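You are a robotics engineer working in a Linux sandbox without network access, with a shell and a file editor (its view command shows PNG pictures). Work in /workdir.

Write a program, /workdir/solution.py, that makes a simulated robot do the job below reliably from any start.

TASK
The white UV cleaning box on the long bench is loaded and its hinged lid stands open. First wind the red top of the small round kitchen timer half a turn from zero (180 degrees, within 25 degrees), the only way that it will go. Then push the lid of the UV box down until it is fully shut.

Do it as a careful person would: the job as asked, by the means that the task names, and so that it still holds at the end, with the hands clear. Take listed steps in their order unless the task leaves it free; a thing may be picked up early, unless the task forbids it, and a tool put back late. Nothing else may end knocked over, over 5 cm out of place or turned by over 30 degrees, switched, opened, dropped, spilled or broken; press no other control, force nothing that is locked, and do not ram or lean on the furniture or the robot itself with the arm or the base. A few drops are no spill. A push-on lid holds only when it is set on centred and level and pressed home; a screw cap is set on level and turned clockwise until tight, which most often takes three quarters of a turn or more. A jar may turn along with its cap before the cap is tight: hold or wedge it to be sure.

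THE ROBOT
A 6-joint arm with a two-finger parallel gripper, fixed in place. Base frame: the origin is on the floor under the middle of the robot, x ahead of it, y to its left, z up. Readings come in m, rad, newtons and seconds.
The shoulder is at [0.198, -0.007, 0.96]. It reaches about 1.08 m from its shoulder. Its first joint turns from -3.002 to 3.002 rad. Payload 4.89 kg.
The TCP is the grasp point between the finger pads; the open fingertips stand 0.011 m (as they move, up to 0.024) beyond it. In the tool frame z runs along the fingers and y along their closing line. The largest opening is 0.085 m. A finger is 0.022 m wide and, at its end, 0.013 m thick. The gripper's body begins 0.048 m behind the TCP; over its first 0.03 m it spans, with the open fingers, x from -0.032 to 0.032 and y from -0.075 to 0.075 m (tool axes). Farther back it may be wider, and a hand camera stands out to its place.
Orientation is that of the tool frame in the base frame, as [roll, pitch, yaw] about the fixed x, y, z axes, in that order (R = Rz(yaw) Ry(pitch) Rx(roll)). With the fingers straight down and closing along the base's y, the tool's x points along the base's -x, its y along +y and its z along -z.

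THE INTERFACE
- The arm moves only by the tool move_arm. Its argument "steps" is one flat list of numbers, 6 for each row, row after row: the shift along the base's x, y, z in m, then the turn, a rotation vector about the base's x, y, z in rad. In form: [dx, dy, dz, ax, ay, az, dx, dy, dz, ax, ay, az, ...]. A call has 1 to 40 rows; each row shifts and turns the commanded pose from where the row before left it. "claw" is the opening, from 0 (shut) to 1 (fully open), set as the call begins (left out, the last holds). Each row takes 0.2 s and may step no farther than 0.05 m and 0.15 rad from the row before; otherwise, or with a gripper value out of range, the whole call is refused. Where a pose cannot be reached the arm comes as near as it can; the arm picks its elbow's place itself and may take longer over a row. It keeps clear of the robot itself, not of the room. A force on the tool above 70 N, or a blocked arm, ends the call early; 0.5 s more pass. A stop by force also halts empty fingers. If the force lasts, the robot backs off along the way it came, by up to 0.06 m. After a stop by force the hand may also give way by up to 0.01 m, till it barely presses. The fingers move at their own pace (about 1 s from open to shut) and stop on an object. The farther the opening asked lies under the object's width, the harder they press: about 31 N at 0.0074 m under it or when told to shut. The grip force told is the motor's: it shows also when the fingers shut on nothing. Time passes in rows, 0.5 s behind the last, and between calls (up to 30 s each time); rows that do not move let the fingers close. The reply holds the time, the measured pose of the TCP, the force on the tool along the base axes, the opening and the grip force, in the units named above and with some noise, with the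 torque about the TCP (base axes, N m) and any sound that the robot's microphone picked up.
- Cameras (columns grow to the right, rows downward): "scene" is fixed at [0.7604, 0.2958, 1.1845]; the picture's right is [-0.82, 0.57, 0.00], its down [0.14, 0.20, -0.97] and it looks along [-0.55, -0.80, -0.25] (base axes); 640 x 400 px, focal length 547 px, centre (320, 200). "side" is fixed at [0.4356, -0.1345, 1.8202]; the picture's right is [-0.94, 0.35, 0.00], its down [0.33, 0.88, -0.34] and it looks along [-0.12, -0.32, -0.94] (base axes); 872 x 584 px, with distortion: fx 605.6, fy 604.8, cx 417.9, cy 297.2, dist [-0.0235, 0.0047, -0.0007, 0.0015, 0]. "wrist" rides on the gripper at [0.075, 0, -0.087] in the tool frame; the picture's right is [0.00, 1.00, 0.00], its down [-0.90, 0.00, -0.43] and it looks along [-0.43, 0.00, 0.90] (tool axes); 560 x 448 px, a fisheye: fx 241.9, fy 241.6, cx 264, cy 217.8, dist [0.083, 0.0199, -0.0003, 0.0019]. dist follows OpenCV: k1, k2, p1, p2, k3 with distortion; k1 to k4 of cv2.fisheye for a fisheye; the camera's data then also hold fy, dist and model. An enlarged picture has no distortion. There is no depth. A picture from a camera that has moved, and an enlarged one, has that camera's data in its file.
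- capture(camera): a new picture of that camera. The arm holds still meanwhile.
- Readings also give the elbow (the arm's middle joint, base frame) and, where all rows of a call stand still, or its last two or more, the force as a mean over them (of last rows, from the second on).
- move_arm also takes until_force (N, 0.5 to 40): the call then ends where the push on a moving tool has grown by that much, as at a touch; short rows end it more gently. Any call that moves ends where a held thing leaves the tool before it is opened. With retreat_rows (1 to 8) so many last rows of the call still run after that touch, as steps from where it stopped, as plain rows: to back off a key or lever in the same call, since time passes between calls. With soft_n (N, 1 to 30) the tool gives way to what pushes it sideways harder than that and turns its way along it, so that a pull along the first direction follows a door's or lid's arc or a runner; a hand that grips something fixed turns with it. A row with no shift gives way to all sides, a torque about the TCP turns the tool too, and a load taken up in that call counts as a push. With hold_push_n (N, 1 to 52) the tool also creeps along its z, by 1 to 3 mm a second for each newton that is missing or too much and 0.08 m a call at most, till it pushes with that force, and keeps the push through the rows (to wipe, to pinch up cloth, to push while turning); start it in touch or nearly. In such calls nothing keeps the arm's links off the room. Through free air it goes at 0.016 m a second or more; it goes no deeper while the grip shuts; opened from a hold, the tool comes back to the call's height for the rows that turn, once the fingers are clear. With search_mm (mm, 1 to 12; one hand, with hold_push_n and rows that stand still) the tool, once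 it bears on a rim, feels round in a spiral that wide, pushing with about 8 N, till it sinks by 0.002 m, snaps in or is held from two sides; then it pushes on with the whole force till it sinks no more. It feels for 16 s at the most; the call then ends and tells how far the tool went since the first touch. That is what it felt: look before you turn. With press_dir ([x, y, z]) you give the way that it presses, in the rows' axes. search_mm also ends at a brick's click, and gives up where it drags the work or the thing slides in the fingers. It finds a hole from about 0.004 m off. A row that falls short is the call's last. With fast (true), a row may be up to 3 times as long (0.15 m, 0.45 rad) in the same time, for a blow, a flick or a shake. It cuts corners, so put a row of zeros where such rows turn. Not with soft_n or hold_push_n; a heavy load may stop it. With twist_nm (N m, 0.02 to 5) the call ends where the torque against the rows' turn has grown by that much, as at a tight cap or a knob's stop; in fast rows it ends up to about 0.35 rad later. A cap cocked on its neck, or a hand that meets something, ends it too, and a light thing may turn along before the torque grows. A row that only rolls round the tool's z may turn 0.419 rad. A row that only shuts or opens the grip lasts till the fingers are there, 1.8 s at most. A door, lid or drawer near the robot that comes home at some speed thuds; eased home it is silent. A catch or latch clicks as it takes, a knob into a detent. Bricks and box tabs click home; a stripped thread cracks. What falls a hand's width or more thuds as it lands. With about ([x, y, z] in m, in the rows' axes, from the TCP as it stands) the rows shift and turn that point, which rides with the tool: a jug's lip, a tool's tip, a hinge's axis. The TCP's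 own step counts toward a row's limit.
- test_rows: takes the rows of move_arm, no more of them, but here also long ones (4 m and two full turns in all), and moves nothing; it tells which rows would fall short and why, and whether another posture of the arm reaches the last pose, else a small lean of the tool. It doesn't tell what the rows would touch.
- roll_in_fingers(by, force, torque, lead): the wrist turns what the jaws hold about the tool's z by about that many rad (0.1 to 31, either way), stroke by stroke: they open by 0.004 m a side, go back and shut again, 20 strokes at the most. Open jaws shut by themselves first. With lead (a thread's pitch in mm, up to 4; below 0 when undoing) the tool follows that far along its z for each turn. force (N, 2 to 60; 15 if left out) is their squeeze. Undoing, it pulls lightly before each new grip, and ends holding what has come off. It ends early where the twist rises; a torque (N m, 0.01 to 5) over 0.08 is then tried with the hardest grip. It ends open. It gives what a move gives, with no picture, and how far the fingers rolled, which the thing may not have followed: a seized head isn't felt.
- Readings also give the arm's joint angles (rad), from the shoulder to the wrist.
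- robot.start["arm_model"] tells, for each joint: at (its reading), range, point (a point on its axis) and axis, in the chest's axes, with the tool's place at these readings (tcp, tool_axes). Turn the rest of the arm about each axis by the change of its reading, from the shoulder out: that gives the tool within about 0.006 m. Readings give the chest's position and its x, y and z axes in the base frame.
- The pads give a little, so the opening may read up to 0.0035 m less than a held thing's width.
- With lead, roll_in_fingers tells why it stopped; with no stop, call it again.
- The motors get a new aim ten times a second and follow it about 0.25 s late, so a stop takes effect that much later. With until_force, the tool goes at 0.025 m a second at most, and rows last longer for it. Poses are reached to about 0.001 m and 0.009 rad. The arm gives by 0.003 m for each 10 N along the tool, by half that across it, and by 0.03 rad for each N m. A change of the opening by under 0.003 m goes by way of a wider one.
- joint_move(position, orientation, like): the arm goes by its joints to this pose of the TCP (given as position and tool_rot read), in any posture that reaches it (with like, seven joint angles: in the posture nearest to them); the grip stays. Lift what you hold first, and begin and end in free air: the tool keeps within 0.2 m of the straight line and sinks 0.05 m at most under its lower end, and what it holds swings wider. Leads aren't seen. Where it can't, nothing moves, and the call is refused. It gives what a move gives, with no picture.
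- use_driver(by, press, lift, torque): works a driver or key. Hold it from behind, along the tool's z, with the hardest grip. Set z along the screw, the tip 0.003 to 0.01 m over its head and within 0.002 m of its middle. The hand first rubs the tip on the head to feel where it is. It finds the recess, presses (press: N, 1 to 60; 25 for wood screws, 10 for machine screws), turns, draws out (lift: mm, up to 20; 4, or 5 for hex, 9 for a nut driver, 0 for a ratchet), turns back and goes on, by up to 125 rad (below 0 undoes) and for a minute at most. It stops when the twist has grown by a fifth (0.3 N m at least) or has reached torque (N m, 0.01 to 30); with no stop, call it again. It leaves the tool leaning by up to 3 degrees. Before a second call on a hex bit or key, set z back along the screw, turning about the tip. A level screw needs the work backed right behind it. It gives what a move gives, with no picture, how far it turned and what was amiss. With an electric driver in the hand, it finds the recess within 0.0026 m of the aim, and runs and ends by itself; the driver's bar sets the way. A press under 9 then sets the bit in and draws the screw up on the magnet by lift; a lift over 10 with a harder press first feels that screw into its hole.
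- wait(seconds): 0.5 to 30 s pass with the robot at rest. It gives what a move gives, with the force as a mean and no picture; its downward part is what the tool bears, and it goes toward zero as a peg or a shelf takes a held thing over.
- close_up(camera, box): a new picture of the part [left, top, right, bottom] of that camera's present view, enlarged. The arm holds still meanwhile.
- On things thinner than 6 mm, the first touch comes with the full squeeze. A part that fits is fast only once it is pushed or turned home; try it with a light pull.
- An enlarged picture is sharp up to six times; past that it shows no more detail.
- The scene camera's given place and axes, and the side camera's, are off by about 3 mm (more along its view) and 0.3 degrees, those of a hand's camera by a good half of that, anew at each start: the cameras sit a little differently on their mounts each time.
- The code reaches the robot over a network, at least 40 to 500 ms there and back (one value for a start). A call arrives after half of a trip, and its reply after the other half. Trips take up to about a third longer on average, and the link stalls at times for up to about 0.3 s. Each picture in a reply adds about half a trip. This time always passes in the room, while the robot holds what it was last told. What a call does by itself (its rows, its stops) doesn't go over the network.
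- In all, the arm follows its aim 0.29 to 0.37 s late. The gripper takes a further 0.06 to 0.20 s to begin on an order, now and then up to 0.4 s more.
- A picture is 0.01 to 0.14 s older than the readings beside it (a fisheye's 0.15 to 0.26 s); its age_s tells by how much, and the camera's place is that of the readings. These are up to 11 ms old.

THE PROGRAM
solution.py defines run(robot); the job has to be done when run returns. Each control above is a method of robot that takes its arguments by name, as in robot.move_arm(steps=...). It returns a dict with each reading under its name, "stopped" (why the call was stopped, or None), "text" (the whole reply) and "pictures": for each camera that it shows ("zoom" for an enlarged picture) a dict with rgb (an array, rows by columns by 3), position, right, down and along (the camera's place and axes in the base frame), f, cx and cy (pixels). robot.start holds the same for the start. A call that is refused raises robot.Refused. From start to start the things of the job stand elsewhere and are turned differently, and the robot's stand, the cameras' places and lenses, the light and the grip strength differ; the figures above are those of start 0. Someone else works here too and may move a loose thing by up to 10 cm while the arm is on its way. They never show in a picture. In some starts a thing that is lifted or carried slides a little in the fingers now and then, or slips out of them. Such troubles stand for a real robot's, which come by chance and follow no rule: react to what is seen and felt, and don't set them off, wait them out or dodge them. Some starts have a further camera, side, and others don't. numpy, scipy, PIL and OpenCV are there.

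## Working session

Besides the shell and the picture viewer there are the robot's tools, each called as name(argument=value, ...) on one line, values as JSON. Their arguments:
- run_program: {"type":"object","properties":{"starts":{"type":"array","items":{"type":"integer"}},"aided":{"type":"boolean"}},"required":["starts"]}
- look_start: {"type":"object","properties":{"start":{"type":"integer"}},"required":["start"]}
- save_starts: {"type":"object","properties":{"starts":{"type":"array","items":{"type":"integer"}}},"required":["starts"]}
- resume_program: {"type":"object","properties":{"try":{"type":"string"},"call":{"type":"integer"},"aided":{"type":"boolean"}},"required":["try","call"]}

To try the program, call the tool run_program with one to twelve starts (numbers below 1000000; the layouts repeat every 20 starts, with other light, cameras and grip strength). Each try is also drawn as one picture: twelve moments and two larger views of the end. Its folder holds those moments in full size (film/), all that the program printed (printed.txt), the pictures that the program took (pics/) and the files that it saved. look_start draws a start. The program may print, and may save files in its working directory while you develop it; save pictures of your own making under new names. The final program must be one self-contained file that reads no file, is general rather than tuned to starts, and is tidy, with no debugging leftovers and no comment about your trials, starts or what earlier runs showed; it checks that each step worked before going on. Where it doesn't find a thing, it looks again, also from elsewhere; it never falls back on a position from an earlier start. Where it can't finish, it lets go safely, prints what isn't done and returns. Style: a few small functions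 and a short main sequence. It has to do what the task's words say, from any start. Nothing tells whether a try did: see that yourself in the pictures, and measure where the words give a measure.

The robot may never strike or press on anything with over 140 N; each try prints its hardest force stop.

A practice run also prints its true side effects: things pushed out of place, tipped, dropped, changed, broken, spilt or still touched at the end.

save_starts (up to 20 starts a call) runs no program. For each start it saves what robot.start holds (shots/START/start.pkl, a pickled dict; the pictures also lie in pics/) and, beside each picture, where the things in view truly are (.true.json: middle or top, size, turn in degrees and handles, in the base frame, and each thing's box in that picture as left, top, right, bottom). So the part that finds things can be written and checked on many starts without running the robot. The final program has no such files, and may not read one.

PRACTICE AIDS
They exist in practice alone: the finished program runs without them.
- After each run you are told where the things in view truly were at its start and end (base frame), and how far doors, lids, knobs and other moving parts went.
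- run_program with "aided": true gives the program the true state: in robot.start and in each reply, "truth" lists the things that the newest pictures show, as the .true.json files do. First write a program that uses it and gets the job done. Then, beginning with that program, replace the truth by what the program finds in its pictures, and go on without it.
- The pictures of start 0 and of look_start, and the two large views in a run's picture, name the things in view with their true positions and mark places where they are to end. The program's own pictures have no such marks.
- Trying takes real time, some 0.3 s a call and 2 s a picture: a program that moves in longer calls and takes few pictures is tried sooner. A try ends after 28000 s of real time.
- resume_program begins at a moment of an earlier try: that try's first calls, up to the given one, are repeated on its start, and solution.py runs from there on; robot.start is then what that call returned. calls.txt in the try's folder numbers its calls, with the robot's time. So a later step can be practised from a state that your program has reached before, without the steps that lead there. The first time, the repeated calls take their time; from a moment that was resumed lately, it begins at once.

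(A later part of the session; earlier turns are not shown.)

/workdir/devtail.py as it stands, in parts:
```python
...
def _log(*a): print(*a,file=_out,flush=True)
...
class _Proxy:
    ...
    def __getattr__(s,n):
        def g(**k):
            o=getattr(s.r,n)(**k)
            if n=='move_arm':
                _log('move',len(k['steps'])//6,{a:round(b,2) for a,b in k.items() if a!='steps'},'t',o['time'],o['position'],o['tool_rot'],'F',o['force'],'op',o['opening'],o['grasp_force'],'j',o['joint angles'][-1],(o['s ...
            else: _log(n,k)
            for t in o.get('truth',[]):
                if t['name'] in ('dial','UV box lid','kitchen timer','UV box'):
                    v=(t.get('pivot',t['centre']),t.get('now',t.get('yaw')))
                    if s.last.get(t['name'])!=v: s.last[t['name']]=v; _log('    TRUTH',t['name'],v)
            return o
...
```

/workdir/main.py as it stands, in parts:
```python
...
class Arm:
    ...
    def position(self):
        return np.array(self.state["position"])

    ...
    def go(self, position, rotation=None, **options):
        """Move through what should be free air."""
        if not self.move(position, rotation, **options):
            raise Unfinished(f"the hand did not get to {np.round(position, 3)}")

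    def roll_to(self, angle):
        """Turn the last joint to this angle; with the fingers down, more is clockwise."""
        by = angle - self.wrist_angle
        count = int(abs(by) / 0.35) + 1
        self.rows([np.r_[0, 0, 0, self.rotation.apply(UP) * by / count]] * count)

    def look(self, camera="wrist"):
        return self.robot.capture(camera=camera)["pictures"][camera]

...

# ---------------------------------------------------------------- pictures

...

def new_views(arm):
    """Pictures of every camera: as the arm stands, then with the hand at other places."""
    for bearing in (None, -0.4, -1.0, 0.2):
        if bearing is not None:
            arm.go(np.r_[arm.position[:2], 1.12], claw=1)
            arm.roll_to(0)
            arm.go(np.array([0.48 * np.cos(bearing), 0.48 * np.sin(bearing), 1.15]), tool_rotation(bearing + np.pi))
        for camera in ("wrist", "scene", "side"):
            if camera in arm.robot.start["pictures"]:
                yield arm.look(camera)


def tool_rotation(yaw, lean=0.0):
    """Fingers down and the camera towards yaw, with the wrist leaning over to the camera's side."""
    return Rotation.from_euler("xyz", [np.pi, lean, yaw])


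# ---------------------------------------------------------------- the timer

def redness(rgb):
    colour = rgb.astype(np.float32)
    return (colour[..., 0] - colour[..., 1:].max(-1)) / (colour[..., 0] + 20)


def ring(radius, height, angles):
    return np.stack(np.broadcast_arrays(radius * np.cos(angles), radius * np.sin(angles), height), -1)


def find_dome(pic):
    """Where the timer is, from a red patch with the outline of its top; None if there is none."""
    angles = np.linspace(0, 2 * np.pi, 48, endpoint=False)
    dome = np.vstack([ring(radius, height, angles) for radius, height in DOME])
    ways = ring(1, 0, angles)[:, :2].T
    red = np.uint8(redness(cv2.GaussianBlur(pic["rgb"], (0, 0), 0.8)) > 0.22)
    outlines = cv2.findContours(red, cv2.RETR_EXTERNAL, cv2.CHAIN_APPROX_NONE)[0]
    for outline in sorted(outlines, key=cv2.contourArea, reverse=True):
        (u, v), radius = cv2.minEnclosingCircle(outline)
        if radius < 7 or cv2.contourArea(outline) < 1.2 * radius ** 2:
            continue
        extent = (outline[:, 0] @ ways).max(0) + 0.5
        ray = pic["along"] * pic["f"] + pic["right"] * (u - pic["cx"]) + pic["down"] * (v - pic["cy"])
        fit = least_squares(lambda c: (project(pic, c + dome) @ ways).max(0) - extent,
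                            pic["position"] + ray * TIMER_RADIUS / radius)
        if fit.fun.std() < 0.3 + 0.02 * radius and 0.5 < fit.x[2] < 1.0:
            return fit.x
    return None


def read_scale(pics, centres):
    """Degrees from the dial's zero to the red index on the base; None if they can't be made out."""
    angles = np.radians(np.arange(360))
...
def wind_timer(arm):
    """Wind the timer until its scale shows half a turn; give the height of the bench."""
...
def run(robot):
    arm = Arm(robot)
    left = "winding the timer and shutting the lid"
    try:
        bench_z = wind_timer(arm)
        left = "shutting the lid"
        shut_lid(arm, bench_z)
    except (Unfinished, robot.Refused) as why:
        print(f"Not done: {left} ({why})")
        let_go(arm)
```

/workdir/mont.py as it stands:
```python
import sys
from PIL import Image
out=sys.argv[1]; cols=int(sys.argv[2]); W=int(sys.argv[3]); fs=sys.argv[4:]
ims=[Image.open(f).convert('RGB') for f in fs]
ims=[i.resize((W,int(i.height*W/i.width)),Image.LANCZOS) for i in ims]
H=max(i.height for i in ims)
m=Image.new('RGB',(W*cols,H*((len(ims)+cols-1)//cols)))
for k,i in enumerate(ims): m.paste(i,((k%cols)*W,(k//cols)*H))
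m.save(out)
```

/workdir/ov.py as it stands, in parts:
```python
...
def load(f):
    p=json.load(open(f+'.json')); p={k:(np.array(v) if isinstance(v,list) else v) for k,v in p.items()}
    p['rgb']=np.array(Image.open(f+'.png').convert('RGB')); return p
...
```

View /tmp/m112.png

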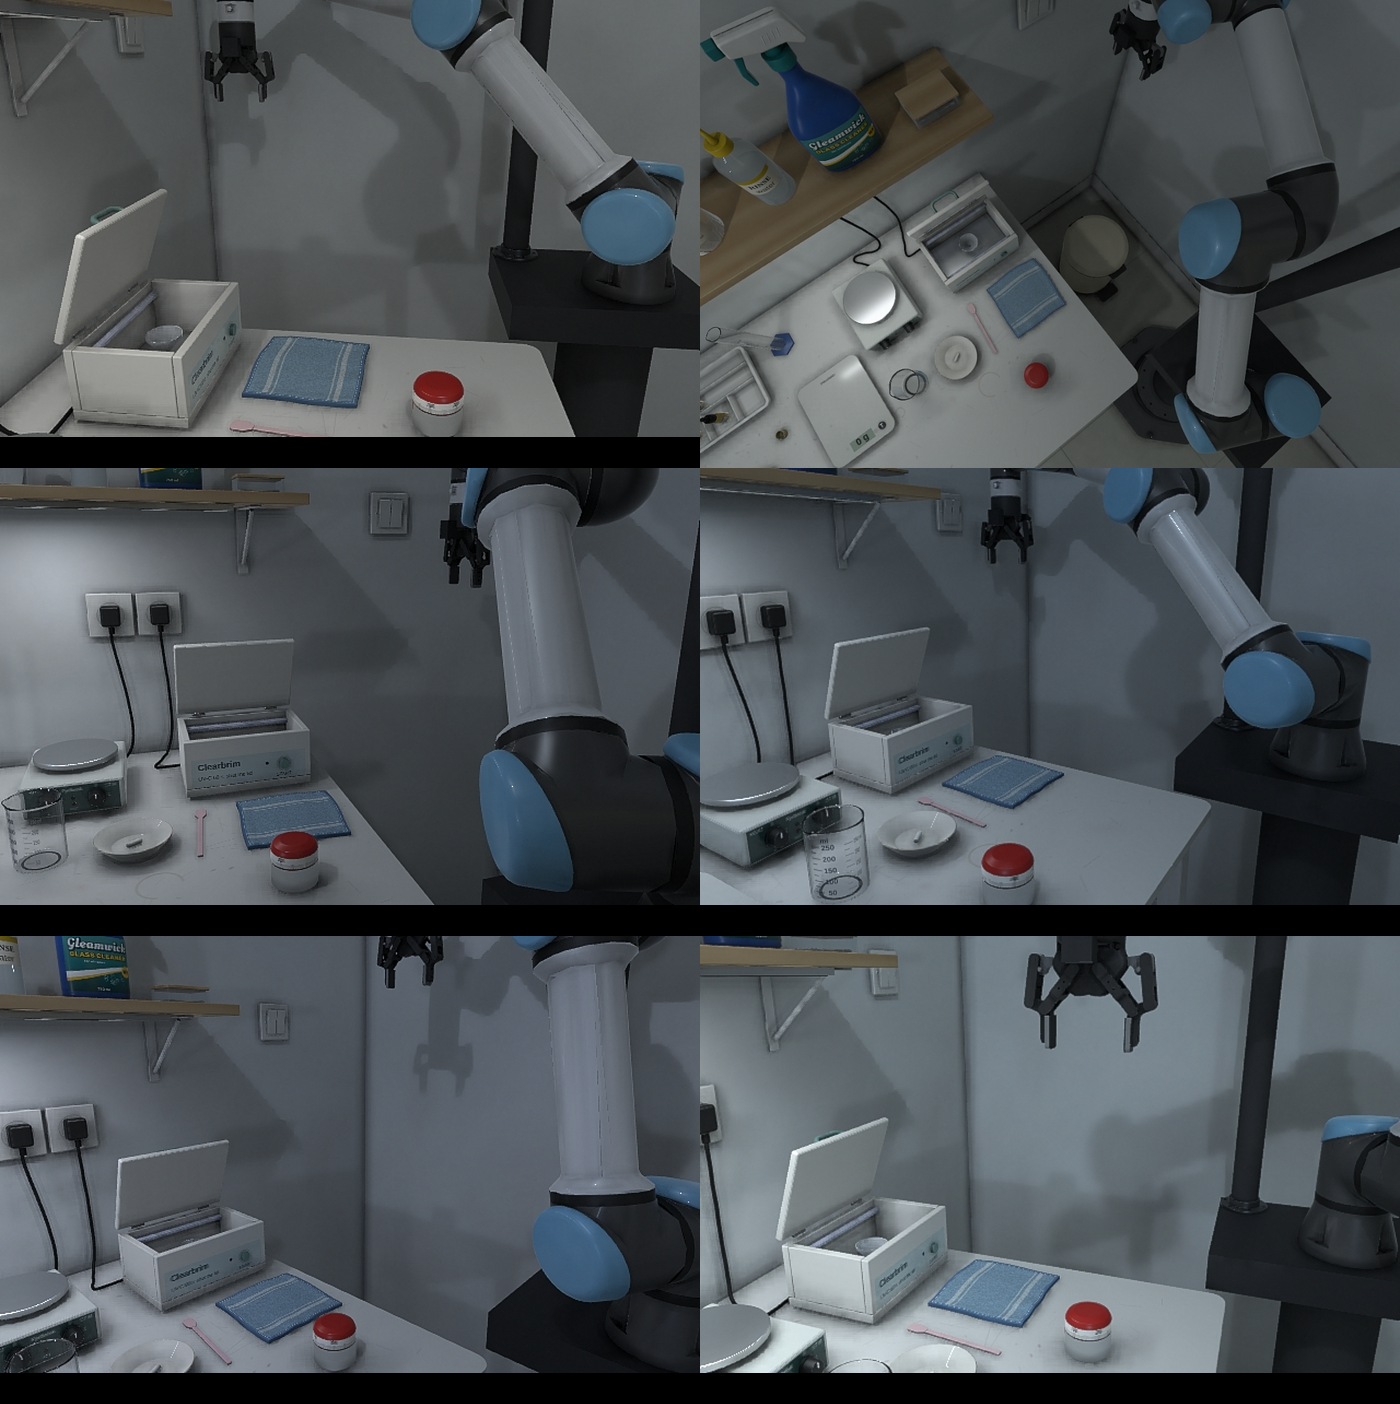

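save_starts(starts=[200,201,202,203,204,205,206,207,208,209,210,211,212,213,214,215,216,217,218,219])

```text
shots/200: start.pkl, pics/000_scene.true.json, pics/000_wrist.true.json, pics/000_side.true.json
shots/201: start.pkl, pics/000_scene.true.json, pics/000_wrist.true.json, pics/000_side.true.json
shots/202: start.pkl, pics/000_scene.true.json, pics/000_wrist.true.json, pics/000_side.true.json
shots/203: start.pkl, pics/000_scene.true.json, pics/000_wrist.true.json, pics/000_side.true.json
shots/204: start.pkl, pics/000_scene.true.json, pics/000_wrist.true.json, pics/000_side.true.json
shots/205: start.pkl, pics/000_scene.true.json, pics/000_wrist.true.json, pics/000_side.true.json
shots/206: start.pkl, pics/000_scene.true.json, pics/000_wrist.true.json, pics/000_side.true.json
shots/207: start.pkl, pics/000_scene.true.json, pics/000_wrist.true.json, pics/000_side.true.json
shots/208: start.pkl, pics/000_scene.true.json, pics/000_wrist.true.json, pics/000_side.true.json
shots/209: start.pkl, pics/000_scene.true.json, pics/000_wrist.true.json, pics/000_side.true.json
shots/210: start.pkl, pics/000_scene.true.json, pics/000_wrist.true.json, pics/000_side.true.json
shots/211: start.pkl, pics/000_scene.true.json, pics/000_wrist.true.json, pics/000_side.true.json
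shots/212: start.pkl, pics/000_scene.true.json, pics/000_wrist.true.json, pics/000_side.true.json
shots/213: start.pkl, pics/000_scene.true.json, pics/000_wrist.true.json, pics/000_side.true.json
shots/214: start.pkl, pics/000_scene.true.json, pics/000_wrist.true.json, pics/000_side.true.json
shots/215: start.pkl, pics/000_scene.true.json, pics/000_wrist.true.json, pics/000_side.true.json
shots/216: start.pkl, pics/000_scene.true.json, pics/000_wrist.true.json, pics/000_side.true.json
shots/217: start.pkl, pics/000_scene.true.json, pics/000_wrist.true.json, pics/000_side.true.json
shots/218: start.pkl, pics/000_scene.true.json, pics/000_wrist.true.json, pics/000_side.true.json
shots/219: start.pkl, pics/000_scene.true.json, pics/000_wrist.true.json, pics/000_side.true.json
```

save_starts(starts=[220,221,222,223,224,225,226,227,228,229,230,231,232,233,234,235,236,237,238,239])

```text
shots/220: start.pkl, pics/000_scene.true.json, pics/000_wrist.true.json, pics/000_side.true.json
shots/221: start.pkl, pics/000_scene.true.json, pics/000_wrist.true.json, pics/000_side.true.json
shots/222: start.pkl, pics/000_scene.true.json, pics/000_wrist.true.json, pics/000_side.true.json
shots/223: start.pkl, pics/000_scene.true.json, pics/000_wrist.true.json, pics/000_side.true.json
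shots/224: start.pkl, pics/000_scene.true.json, pics/000_wrist.true.json, pics/000_side.true.json
shots/225: start.pkl, pics/000_scene.true.json, pics/000_wrist.true.json, pics/000_side.true.json
shots/226: start.pkl, pics/000_scene.true.json, pics/000_wrist.true.json, pics/000_side.true.json
shots/227: start.pkl, pics/000_scene.true.json, pics/000_wrist.true.json, pics/000_side.true.json
shots/228: start.pkl, pics/000_scene.true.json, pics/000_wrist.true.json, pics/000_side.true.json
shots/229: start.pkl, pics/000_scene.true.json, pics/000_wrist.true.json, pics/000_side.true.json
shots/230: start.pkl, pics/000_scene.true.json, pics/000_wrist.true.json, pics/000_side.true.json
shots/231: start.pkl, pics/000_scene.true.json, pics/000_wrist.true.json, pics/000_side.true.json
shots/232: start.pkl, pics/000_scene.true.json, pics/000_wrist.true.json, pics/000_side.true.json
shots/233: start.pkl, pics/000_scene.true.json, pics/000_wrist.true.json, pics/000_side.true.json
shots/234: start.pkl, pics/000_scene.true.json, pics/000_wrist.true.json, pics/000_side.true.json
shots/235: start.pkl, pics/000_scene.true.json, pics/000_wrist.true.json, pics/000_side.true.json
shots/236: start.pkl, pics/000_scene.true.json, pics/000_wrist.true.json, pics/000_side.true.json
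shots/237: start.pkl, pics/000_scene.true.json, pics/000_wrist.true.json, pics/000_side.true.json
shots/238: start.pkl, pics/000_scene.true.json, pics/000_wrist.true.json, pics/000_side.true.json
shots/239: start.pkl, pics/000_scene.true.json, pics/000_wrist.true.json, pics/000_side.true.json
```

save_starts(starts=[240,241,242,243,244,245,246,247,248,249,250,251,252,253,254,255,256,257,258,259])

```text
shots/240: start.pkl, pics/000_scene.true.json, pics/000_wrist.true.json, pics/000_side.true.json
shots/241: start.pkl, pics/000_scene.true.json, pics/000_wrist.true.json, pics/000_side.true.json
shots/242: start.pkl, pics/000_scene.true.json, pics/000_wrist.true.json, pics/000_side.true.json
shots/243: start.pkl, pics/000_scene.true.json, pics/000_wrist.true.json, pics/000_side.true.json
shots/244: start.pkl, pics/000_scene.true.json, pics/000_wrist.true.json, pics/000_side.true.json
shots/245: start.pkl, pics/000_scene.true.json, pics/000_wrist.true.json, pics/000_side.true.json
shots/246: start.pkl, pics/000_scene.true.json, pics/000_wrist.true.json, pics/000_side.true.json
shots/247: start.pkl, pics/000_scene.true.json, pics/000_wrist.true.json, pics/000_side.true.json
shots/248: start.pkl, pics/000_scene.true.json, pics/000_wrist.true.json, pics/000_side.true.json
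shots/249: start.pkl, pics/000_scene.true.json, pics/000_wrist.true.json, pics/000_side.true.json
shots/250: start.pkl, pics/000_scene.true.json, pics/000_wrist.true.json, pics/000_side.true.json
shots/251: start.pkl, pics/000_scene.true.json, pics/000_wrist.true.json, pics/000_side.true.json
shots/252: start.pkl, pics/000_scene.true.json, pics/000_wrist.true.json, pics/000_side.true.json
shots/253: start.pkl, pics/000_scene.true.json, pics/000_wrist.true.json, pics/000_side.true.json
shots/254: start.pkl, pics/000_scene.true.json, pics/000_wrist.true.json, pics/000_side.true.json
shots/255: start.pkl, pics/000_scene.true.json, pics/000_wrist.true.json, pics/000_side.true.json
shots/256: start.pkl, pics/000_scene.true.json, pics/000_wrist.true.json, pics/000_side.true.json
shots/257: start.pkl, pics/000_scene.true.json, pics/000_wrist.true.json, pics/000_side.true.json
shots/258: start.pkl, pics/000_scene.true.json, pics/000_wrist.true.json, pics/000_side.true.json
shots/259: start.pkl, pics/000_scene.true.json, pics/000_wrist.true.json, pics/000_side.true.json
```

save_starts(starts=[260,261,262,263,264,265,266,267,268,269,270,271,272,273,274,275,276,277,278,279])

```text
shots/260: start.pkl, pics/000_scene.true.json, pics/000_wrist.true.json, pics/000_side.true.json
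shots/261: start.pkl, pics/000_scene.true.json, pics/000_wrist.true.json, pics/000_side.true.json
shots/262: start.pkl, pics/000_scene.true.json, pics/000_wrist.true.json, pics/000_side.true.json
shots/263: start.pkl, pics/000_scene.true.json, pics/000_wrist.true.json, pics/000_side.true.json
shots/264: start.pkl, pics/000_scene.true.json, pics/000_wrist.true.json, pics/000_side.true.json
shots/265: start.pkl, pics/000_scene.true.json, pics/000_wrist.true.json, pics/000_side.true.json
shots/266: start.pkl, pics/000_scene.true.json, pics/000_wrist.true.json, pics/000_side.true.json
shots/267: start.pkl, pics/000_scene.true.json, pics/000_wrist.true.json, pics/000_side.true.json
shots/268: start.pkl, pics/000_scene.true.json, pics/000_wrist.true.json, pics/000_side.true.json
shots/269: start.pkl, pics/000_scene.true.json, pics/000_wrist.true.json, pics/000_side.true.json
shots/270: start.pkl, pics/000_scene.true.json, pics/000_wrist.true.json, pics/000_side.true.json
shots/271: start.pkl, pics/000_scene.true.json, pics/000_wrist.true.json, pics/000_side.true.json
shots/272: start.pkl, pics/000_scene.true.json, pics/000_wrist.true.json, pics/000_side.true.json
shots/273: start.pkl, pics/000_scene.true.json, pics/000_wrist.true.json, pics/000_side.true.json
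shots/274: start.pkl, pics/000_scene.true.json, pics/000_wrist.true.json, pics/000_side.true.json
shots/275: start.pkl, pics/000_scene.true.json, pics/000_wrist.true.json, pics/000_side.true.json
shots/276: start.pkl, pics/000_scene.true.json, pics/000_wrist.true.json, pics/000_side.true.json
shots/277: start.pkl, pics/000_scene.true.json, pics/000_wrist.true.json, pics/000_side.true.json
shots/278: start.pkl, pics/000_scene.true.json, pics/000_wrist.true.json, pics/000_side.true.json
shots/279: start.pkl, pics/000_scene.true.json, pics/000_wrist.true.json, pics/000_side.true.json
```

```bash
cd /workdir && cat > poses.py <<'EOF'
import pickle,glob,json,numpy as np
import matplotlib; matplotlib.use('Agg')
import matplotlib.pyplot as plt
R=[]
for f in glob.glob('shots/*/start.pkl'):
    i=int(f.split('/')[1]); s=pickle.load(open(f,'rb'))
    T={}
    for j in glob.glob(f'shots/{i}/pics/*.true.json'):
        t=json.load(open(j)); t=t['things'] if isinstance(t,dict) and 'things' in t else t
        for x in t: T[x['name']]=x
    R.append((i,s['position'],s['joint angles'],T.get('dial',{}).get('centre'),T.get('UV box lid',{}).get('centre'),list(s['pictures'])))
R.sort(key=lambda r:r[2][0])
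for r in R[:24]+R[-5:]: print(r[0],r[0]%20,r[1],r[2][:4],r[3],r[4],len(r[5]))
print(sum(len(r[5])<3 for r in R),len(R))
pickle.dump(R,open('/tmp/poses.pkl','wb'))
EOF
python3 poses.py 2>&1 || (sed -i '/matplotlib/d' poses.py && python3 poses.py)
```

```text
Traceback (most recent call last):
  File "/workdir/poses.py", line 2, in <module>
    import matplotlib; matplotlib.use('Agg')
    ^^^^^^^^^^^^^^^^^
ModuleNotFoundError: No module named 'matplotlib'
247 7 [-0.186, -0.753, 1.109] [-2.056, 0.78, 0.0, 0.56] [0.351, -0.321, 0.803] [0.365, -0.73, 0.937] 3
38 18 [-0.0556, -0.5452, 1.3189] [-2.023, 0.229, 0.0, 0.845] [0.361, -0.353, 0.803] [0.365, -0.78, 0.937] 3
112 12 [-0.158, -0.7596, 1.1089] [-2.019, 0.771, 0.0, 0.578] [0.423, -0.347, 0.803] [0.365, -0.78, 0.937] 3
227 7 [-0.0476, -0.5584, 1.2196] [-1.998, 0.164, 0.0, 1.196] [0.351, -0.321, 0.803] [0.365, -0.73, 0.937] 3
228 8 [-0.0228, -0.5201, 1.134] [-1.986, 0.04, 0.0, 1.552] [0.489, -0.338, 0.803] [0.365, -0.73, 0.937] 3
275 15 [-0.0397, -0.5587, 1.2009] [-1.984, 0.152, 0.0, 1.257] [0.403, -0.29, 0.803] [0.365, -0.78, 0.937] 3
207 7 [-0.0052, -0.4875, 1.1375] [-1.979, -0.044, 0.0, 1.628] [0.351, -0.321, 0.803] [0.365, -0.73, 0.937] 3
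212 12 [-0.1203, -0.7663, 1.1376] [-1.972, 0.794, 0.0, 0.461] [0.423, -0.347, 0.803] [0.365, -0.78, 0.937] 3
18 18 [-0.1105, -0.7681, 1.1089] [-1.96, 0.756, 0.0, 0.606] [0.361, -0.353, 0.803] [0.365, -0.78, 0.937] 3
217 17 [-0.0242, -0.5599, 1.186] [-1.958, 0.143, 0.0, 1.307] [0.392, -0.167, 0.803] [0.365, -0.73, 0.937] 3
26 6 [0.0213, -0.4554, 1.1434] [-1.953, -0.131, 0.0, 1.691] [0.81, -0.374, 0.803] [0.365, -0.78, 0.937] 3
21 1 [-0.1049, -0.7689, 1.1304] [-1.953, 0.778, 0.0, 0.508] [0.592, -0.275, 0.803] [0.365, -0.73, 0.937] 3
33 13 [0.0288, -0.4583, 1.1695] [-1.934, -0.12, 0.0, 1.616] [0.376, -0.349, 0.803] [0.415, -0.73, 0.937] 3
277 17 [-0.0775, -0.7721, 1.1088] [-1.918, 0.747, 0.0, 0.621] [0.392, -0.167, 0.803] [0.365, -0.73, 0.937] 3
252 12 [-0.0752, -0.7723, 1.1088] [-1.915, 0.745, 0.0, 0.623] [0.423, -0.347, 0.803] [0.365, -0.78, 0.937] 3
234 14 [0.0355, -0.4725, 1.2187] [-1.909, -0.072, 0.0, 1.445] [0.677, -0.277, 0.803] [0.365, -0.73, 0.937] 3
206 6 [0.039, -0.4723, 1.2259] [-1.902, -0.07, 0.0, 1.424] [0.81, -0.374, 0.803] [0.365, -0.78, 0.937] 3
14 14 [0.0466, -0.5336, 1.1521] [-1.85, 0.058, 0.0, 1.487] [0.677, -0.277, 0.803] [0.365, -0.73, 0.937] 3
272 12 [0.0427, -0.559, 1.1518] [-1.843, 0.12, 0.0, 1.421] [0.423, -0.347, 0.803] [0.365, -0.78, 0.937] 3
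254 14 [0.0458, -0.5638, 1.1326] [-1.836, 0.133, 0.0, 1.456] [0.677, -0.277, 0.803] [0.365, -0.73, 0.937] 3
262 2 [0.05, -0.5508, 1.14] [-1.834, 0.099, 0.0, 1.473] [0.47, -0.205, 0.803] [0.365, -0.73, 0.937] 3
268 8 [0.0814, -0.4785, 1.2123] [-1.81, -0.061, 0.0, 1.452] [0.489, -0.338, 0.803] [0.365, -0.73, 0.937] 3
261 1 [0.0866, -0.4664, 1.192] [-1.805, -0.098, 0.0, 1.538] [0.592, -0.275, 0.803] [0.365, -0.73, 0.937] 3
30 10 [0.0678, -0.5565, 1.1579] [-1.799, 0.113, 0.0, 1.412] [0.388, -0.202, 0.803] [0.415, -0.68, 0.937] 3
11 11 [0.5573, 0.0615, 1.1558] [-0.148, -0.021, 0.0, 1.56] [0.616, 0.162, 0.803] [0.774, -0.329, 0.937] 3
4 4 [0.5556, 0.1035, 1.2047] [-0.063, 0.002, 0.0, 1.41] [0.333, -0.321, 0.803] [0.83, -0.335, 0.937] 3
29 9 [0.436, 0.1317, 1.174] [-0.005, -0.272, 0.0, 1.724] [0.367, 0.033, 0.803] [0.774, -0.329, 0.937] 3
249 9 [0.561, 0.1478, 1.1995] [0.026, 0.04, 0.0, 1.386] [0.367, 0.033, 0.803] [0.774, -0.329, 0.937] 3
251 11 [0.428, 0.2045, 1.2346] [0.183, -0.19, 0.0, 1.504] [0.616, 0.162, 0.803] [0.774, -0.329, 0.937] 3
0 121
```

```bash
cd /workdir && cat > solution.py <<'EOF'
import numpy as np
def run(robot):
    s=robot.start
    p=np.array(s['position'])
    out=open('dev.txt','w')
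    def free(*pts):
        rows=[];a=p
        for b in pts:
            n=int(np.linalg.norm(b-a)/0.04)+1
            rows+=[np.r_[(b-a)/n,0,0,0]]*n; a=b
        r=robot.test_rows(steps=np.ravel(rows).tolist())
        return r
    home=np.array([0.22,-0.43,1.15])
    print(p,free(home)['text'][:200],file=out)
    for dz in (0,-0.05):
      for L in (0.1,0.15,0.2):
        line=''
        for deg in (0,10,20,30,40,50):
            via=p+[L*np.cos(np.radians(deg)),L*np.sin(np.radians(deg)),dz]
            r=free(via,home); line+=f" {deg}:"+(r['would fall short'].split(',')[0].split('(')[0] if 'would fall short' in r else 'ok')
        print(dz,L,line,file=out)
    print(free(p+[0.02,0.0,0]),file=out)
    out.close()
EOF
```

```text
(no output)
```

run_program(starts=[247,38,212])

```text
start 247: the program ran to its end; ended at 2 s after 38 calls; force stops 0; side effects: none; picture: runs/016_start247/film.png
truly, at the start (base frame, m): dial middle [0.351, -0.321, 0.803], turned to 0.0 degrees (shut 0.0, open 355.0); UV box lid middle [0.365, -0.73, 0.937], turned to 70.0 degrees (shut 0.0, open 100.0); shelf lamp switch middle [-0.014, -0.854, 1.243], turned to 7.0 degrees (shut -7.0, open 7.0); ceiling light switch middle [0.013, -0.854, 1.243], turned to 7.0 degrees (shut -7.0, open 7.0)
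truly, at the end (base frame, m): dial middle [0.351, -0.321, 0.803], turned to 0.0 degrees (shut 0.0, open 355.0); UV box lid middle [0.365, -0.73, 0.937], turned to 70.0 degrees (shut 0.0, open 100.0); shelf lamp switch middle [-0.014, -0.854, 1.243], turned to 7.0 degrees (shut -7.0, open 7.0); ceiling light switch middle [0.013, -0.854, 1.243], turned to 7.0 degrees (shut -7.0, open 7.0)
truly, parts that move: dial turns from 0 (shut) to 355 (open) degrees: 0 at the start, 0 to 0 on the way, 0 at the end; UV box lid turns from 0 (shut) to 100 (open) degrees: 70 at the start, 70 to 70 on the way, 70 at the end; shelf lamp switch turns from -7 (shut) to 7 (open) degrees: 7 at the start, 7 to 7 on the way, 7 at the end; ceiling light switch turns from -7 (shut) to 7 (open) degrees: 7 at the start, 7 to 7 on the way, 7 at the end

start 38: the program ran to its end; ended at 14 s after 38 calls; force stops 0; side effects: none; picture: runs/016_start38/film.png
truly, at the start (base frame, m): dial middle [0.361, -0.353, 0.803], turned to 0.0 degrees (shut 0.0, open 355.0); UV box lid middle [0.365, -0.78, 0.937], turned to 70.0 degrees (shut 0.0, open 100.0); shelf lamp switch middle [-0.014, -0.904, 1.243], turned to 7.0 degrees (shut -7.0, open 7.0); ceiling light switch middle [0.013, -0.904, 1.243], turned to 7.0 degrees (shut -7.0, open 7.0); cotton bud middle [0.306, -0.786, 1.275], turned 179.0 degrees; cotton bud middle [0.305, -0.793, 1.275], turned 180.0 degrees; cotton bud middle [0.304, -0.8, 1.275], turned -179.0 degrees; cotton bud box lid middle [0.305, -0.81, 1.298], turned 180.0 degrees; cotton bud middle [0.306, -0.807, 1.275], turned 179.0 degrees; cotton bud box middle [0.305, -0.81, 1.283], turned 180.0 degrees
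truly, at the end (base frame, m): dial middle [0.361, -0.353, 0.803], turned to 0.0 degrees (shut 0.0, open 355.0); UV box lid middle [0.365, -0.78, 0.937], turned to 70.0 degrees (shut 0.0, open 100.0); shelf lamp switch middle [-0.014, -0.904, 1.243], turned to 7.0 degrees (shut -7.0, open 7.0); ceiling light switch middle [0.013, -0.904, 1.243], turned to 7.0 degrees (shut -7.0, open 7.0); cotton bud middle [0.306, -0.786, 1.275], turned 179.0 degrees; cotton bud middle [0.305, -0.793, 1.275], turned 180.0 degrees; cotton bud middle [0.304, -0.8, 1.275], turned -179.0 degrees; cotton bud box lid middle [0.305, -0.81, 1.298], turned 180.0 degrees; cotton bud middle [0.306, -0.807, 1.275], turned 179.0 degrees; cotton bud box middle [0.305, -0.81, 1.283], turned 180.0 degrees
truly, parts that move: dial turns from 0 (shut) to 355 (open) degrees: 0 at the start, 0 to 0 on the way, 0 at the end; UV box lid turns from 0 (shut) to 100 (open) degrees: 70 at the start, 70 to 70 on the way, 70 at the end; shelf lamp switch turns from -7 (shut) to 7 (open) degrees: 7 at the start, 7 to 7 on the way, 7 at the end; ceiling light switch turns from -7 (shut) to 7 (open) degrees: 7 at the start, 7 to 7 on the way, 7 at the end

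start 212: the program ran to its end; ended at 8 s after 38 calls; force stops 0; side effects: none; picture: runs/016_start212/film.png
truly, at the start (base frame, m): dial middle [0.423, -0.347, 0.803], turned to 0.0 degrees (shut 0.0, open 355.0); UV box lid middle [0.365, -0.78, 0.937], turned to 70.0 degrees (shut 0.0, open 100.0); shelf lamp switch middle [-0.014, -0.904, 1.243], turned to 7.0 degrees (shut -7.0, open 7.0); ceiling light switch middle [0.013, -0.904, 1.243], turned to 7.0 degrees (shut -7.0, open 7.0); cotton bud middle [0.306, -0.786, 1.275], turned 179.0 degrees
truly, at the end (base frame, m): dial middle [0.423, -0.347, 0.803], turned to 0.0 degrees (shut 0.0, open 355.0); UV box lid middle [0.365, -0.78, 0.937], turned to 70.0 degrees (shut 0.0, open 100.0); shelf lamp switch middle [-0.014, -0.904, 1.243], turned to 7.0 degrees (shut -7.0, open 7.0); ceiling light switch middle [0.013, -0.904, 1.243], turned to 7.0 degrees (shut -7.0, open 7.0); cotton bud middle [0.306, -0.786, 1.275], turned 179.0 degrees; cotton bud box middle [0.305, -0.81, 1.283], turned 180.0 degrees
truly, parts that move: dial turns from 0 (shut) to 355 (open) degrees: 0 at the start, 0 to 0 on the way, 0 at the end; UV box lid turns from 0 (shut) to 100 (open) degrees: 70 at the start, 70 to 70 on the way, 70 at the end; shelf lamp switch turns from -7 (shut) to 7 (open) degrees: 7 at the start, 7 to 7 on the way, 7 at the end; ceiling light switch turns from -7 (shut) to 7 (open) degrees: 7 at the start, 7 to 7 on the way, 7 at the end
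```

```bash
cd /workdir && cat runs/011_*/dev.txt
```

```text
cat: 'runs/011_*/dev.txt': No such file or directory
```

```bash
cd /workdir && cat runs/016_*/dev.txt
```

```text
[-0.1203 -0.7663  1.1376] every row is in reach
0 0.1  0:ok 10:ok 20:ok 30:ok 40:ok 50:ok
0 0.15  0:ok 10:ok 20:ok 30:ok 40:ok 50:row 4 
0 0.2  0:ok 10:ok 20:ok 30:ok 40:ok 50:row 4
-0.05 0.1  0:ok 10:ok 20:ok 30:ok 40:ok 50:ok
-0.05 0.15  0:ok 10:ok 20:ok 30:ok 40:ok 50:row 3
-0.05 0.2  0:ok 10:ok 20:ok 30:ok 40:ok 50:row 4
{'stopped': None, 'text': 'every row is in reach', 'every row is in reach': '', 'pictures': {}}
[-0.186 -0.753  1.109] would fall short: row 1, 2, 3, 4, 5, 6, 7, 8, 9, 10, 11, 12, 13, 14 (row 1: the arm would meet the robot's body; short by 0.026 m and 0.0 rad; another posture of the arm reaches the last pose)
0 0.1  0:ok 10:ok 20:row 1 30:row 1 40:row 1 50:row 1
0 0.15  0:ok 10:ok 20:row 1 30:row 1 40:row 1 50:row 1
0 0.2  0:ok 10:ok 20:row 1 30:row 1 40:row 1 50:row 1
-0.05 0.1  0:ok 10:ok 20:row 1 30:row 1 40:row 1 50:row 1
-0.05 0.15  0:ok 10:ok 20:row 1 30:row 1 40:row 1 50:row 1
-0.05 0.2  0:ok 10:ok 20:row 1 30:row 1 40:row 1 50:row 1
{'stopped': None, 'text': 'every row is in reach', 'every row is in reach': '', 'pictures': {}}
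[-0.0556 -0.5452  1.3189] would fall short: row 1, 2, 3, 4, 5, 6, 7, 8, 9 (row 1: the arm would meet the robot's body; short by 0.019 m and 0.0 rad; another posture of the arm reaches the last pose)
0 0.1  0:row 1 10:row 1 20:row 1 30:row 1 40:row 1 50:row 1
0 0.15  0:row 1 10:row 1 20:row 1 30:row 1 40:row 1 50:row 1
0 0.2  0:row 1 10:row 1 20:row 1 30:row 1 40:row 1 50:row 1
-0.05 0.1  0:ok 10:row 2  20:row 1 30:row 1 40:row 1 50:row 1
-0.05 0.15  0:row 2  10:row 1 20:row 1 30:row 1 40:row 1 50:row 1
-0.05 0.2  0:row 1 10:row 1 20:row 1 30:row 1 40:row 1 50:row 1
{'stopped': None, 'text': "would fall short: row 1 (row 1: the arm would meet the robot's body; short by 0.006 m and 0.0 rad; no clear posture reaches the last pose from here; it does with the tool turned by [0.0, 0.524, 0.0] rad about the base axes)", 'would fall short': "row 1 (row 1: the arm would meet the robot's body; short by 0.006 m and 0.0 rad; no clear posture reaches the last pose from here; it does with the tool turned by [0.0, 0.524, 0.0] rad about the base axes)", 'pictures': {}}
```

```bash
cd /workdir && python3 mont.py /tmp/m.png 2 700 shots/38/pics/000_side.png shots/38/pics/000_wrist.png shots/247/pics/000_side.png shots/247/pics/000_wrist.png; cat runs/008_start58/dev.txt | head -8; head -c 600 runs/008_start58/printed.txt
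```

```text
capture {'camera': 'wrist'}
  -> find_dome None
capture {'camera': 'scene'}
  -> find_dome [ 0.3421 -0.3546  0.7959]
move 12 {'claw': 1} t 3.6 [0.3428, -0.3541, 1.0151] [3.141, 0.0, -3.141] F [0.3, 0.0, 0.3] op 0.0853 0.0 j -1.196  []
capture {'camera': 'wrist'}
  -> find_dome [ 0.3626 -0.3528  0.8052]
move 5 {'claw': 1} t 5.7 [0.3627, -0.3523, 0.8699] [3.141, 0.0, 3.14] F [-0.1, -0.6, -0.1] op 0.0853 0.1 j -1.154  []
Timer wound to 185 degrees by its scale
Lid pushed shut
```

View /tmp/m.png

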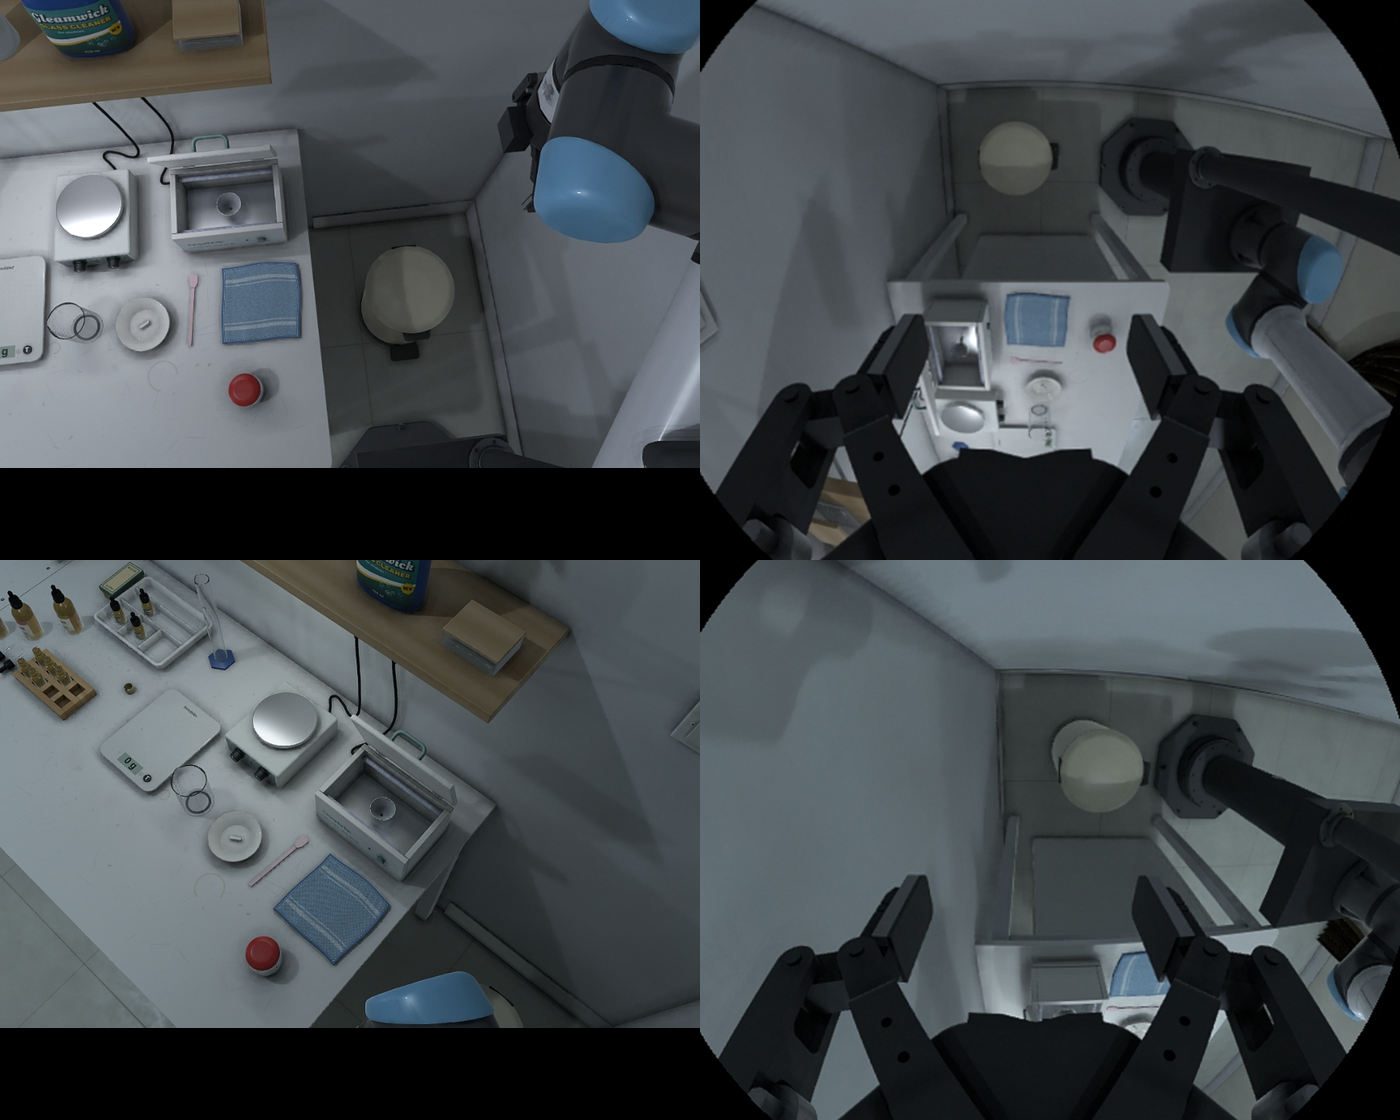

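```bash
cd /workdir && python3 - <<'EOF'
s=open('main.py').read()
old=s[s.index("def new_views(arm):"):s.index("# ---------------------------------------------------------------- the timer")]
new='''def tool_rotation(yaw, lean=0.0):
    """Fingers down and the camera towards yaw, with the wrist leaning over to the camera's side."""
    return Rotation.from_euler("xyz", [np.pi, lean, yaw])


def lookout(bearing):
    """A place for the hand high over the bench and well short of the shelf."""
    return np.array([0.48 * np.cos(bearing), 0.48 * np.sin(bearing), 1.15])


def come_to_front(arm):
    """Bring an arm that is swung aside to the front, on the most direct way that clears the robot's own mast."""
    start, side = arm.position, np.sign(arm.position[1])
    if start[0] > 0.15:
        return
    for height, inward in itertools.product((start[2], 1.15, 1.06), (0.12, 0.08, 0.04, 0.02, 0.0)):
        level = np.r_[start[:2], height]
        legs = np.diff([start, level, level + [0.12, -side * inward, 0], lookout(side)], axis=0)
        rows = np.repeat(np.c_[legs, np.zeros((3, 3))] / 13, 13, axis=0)
        if "would fall short" not in arm.robot.test_rows(steps=rows.ravel().tolist()):
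            arm.rows(rows)
            break
    arm.go(lookout(side))


def new_views(arm):
    """Pictures of every camera: as the arm stands, then with the hand at other places."""
    for bearing in (None, -0.4, -1.0, 0.2):
        if bearing is not None:
            arm.go(np.r_[arm.position[:2], 1.12], claw=1)
            arm.roll_to(0)
            arm.go(lookout(bearing), tool_rotation(bearing + np.pi))
        for camera in ("wrist", "scene", "side"):
            if camera in arm.robot.start["pictures"]:
                yield arm.look(camera)


'''
s=s.replace(old,new)
s=s.replace("# ---------------------------------------------------------------- pictures","# ---------------------------------------------------------------- looking about")
s=s.replace("    try:\n        bench_z = wind_timer(arm)","    try:\n        come_to_front(arm)\n        bench_z = wind_timer(arm)")
open('main.py','w').write(s)
d=open('devtail.py').read()
d=d.replace("            else: _log(n,k)","            elif n=='test_rows': _log(n,o['text'][:40])\n            else: _log(n,k)")
d=d.replace("if l.startswith('heard')]","if l.startswith(('heard','out of'))]")
open('devtail.py','w').write(d)
EOF
cat main.py devtail.py > solution.py
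```

```text
(no output)
```

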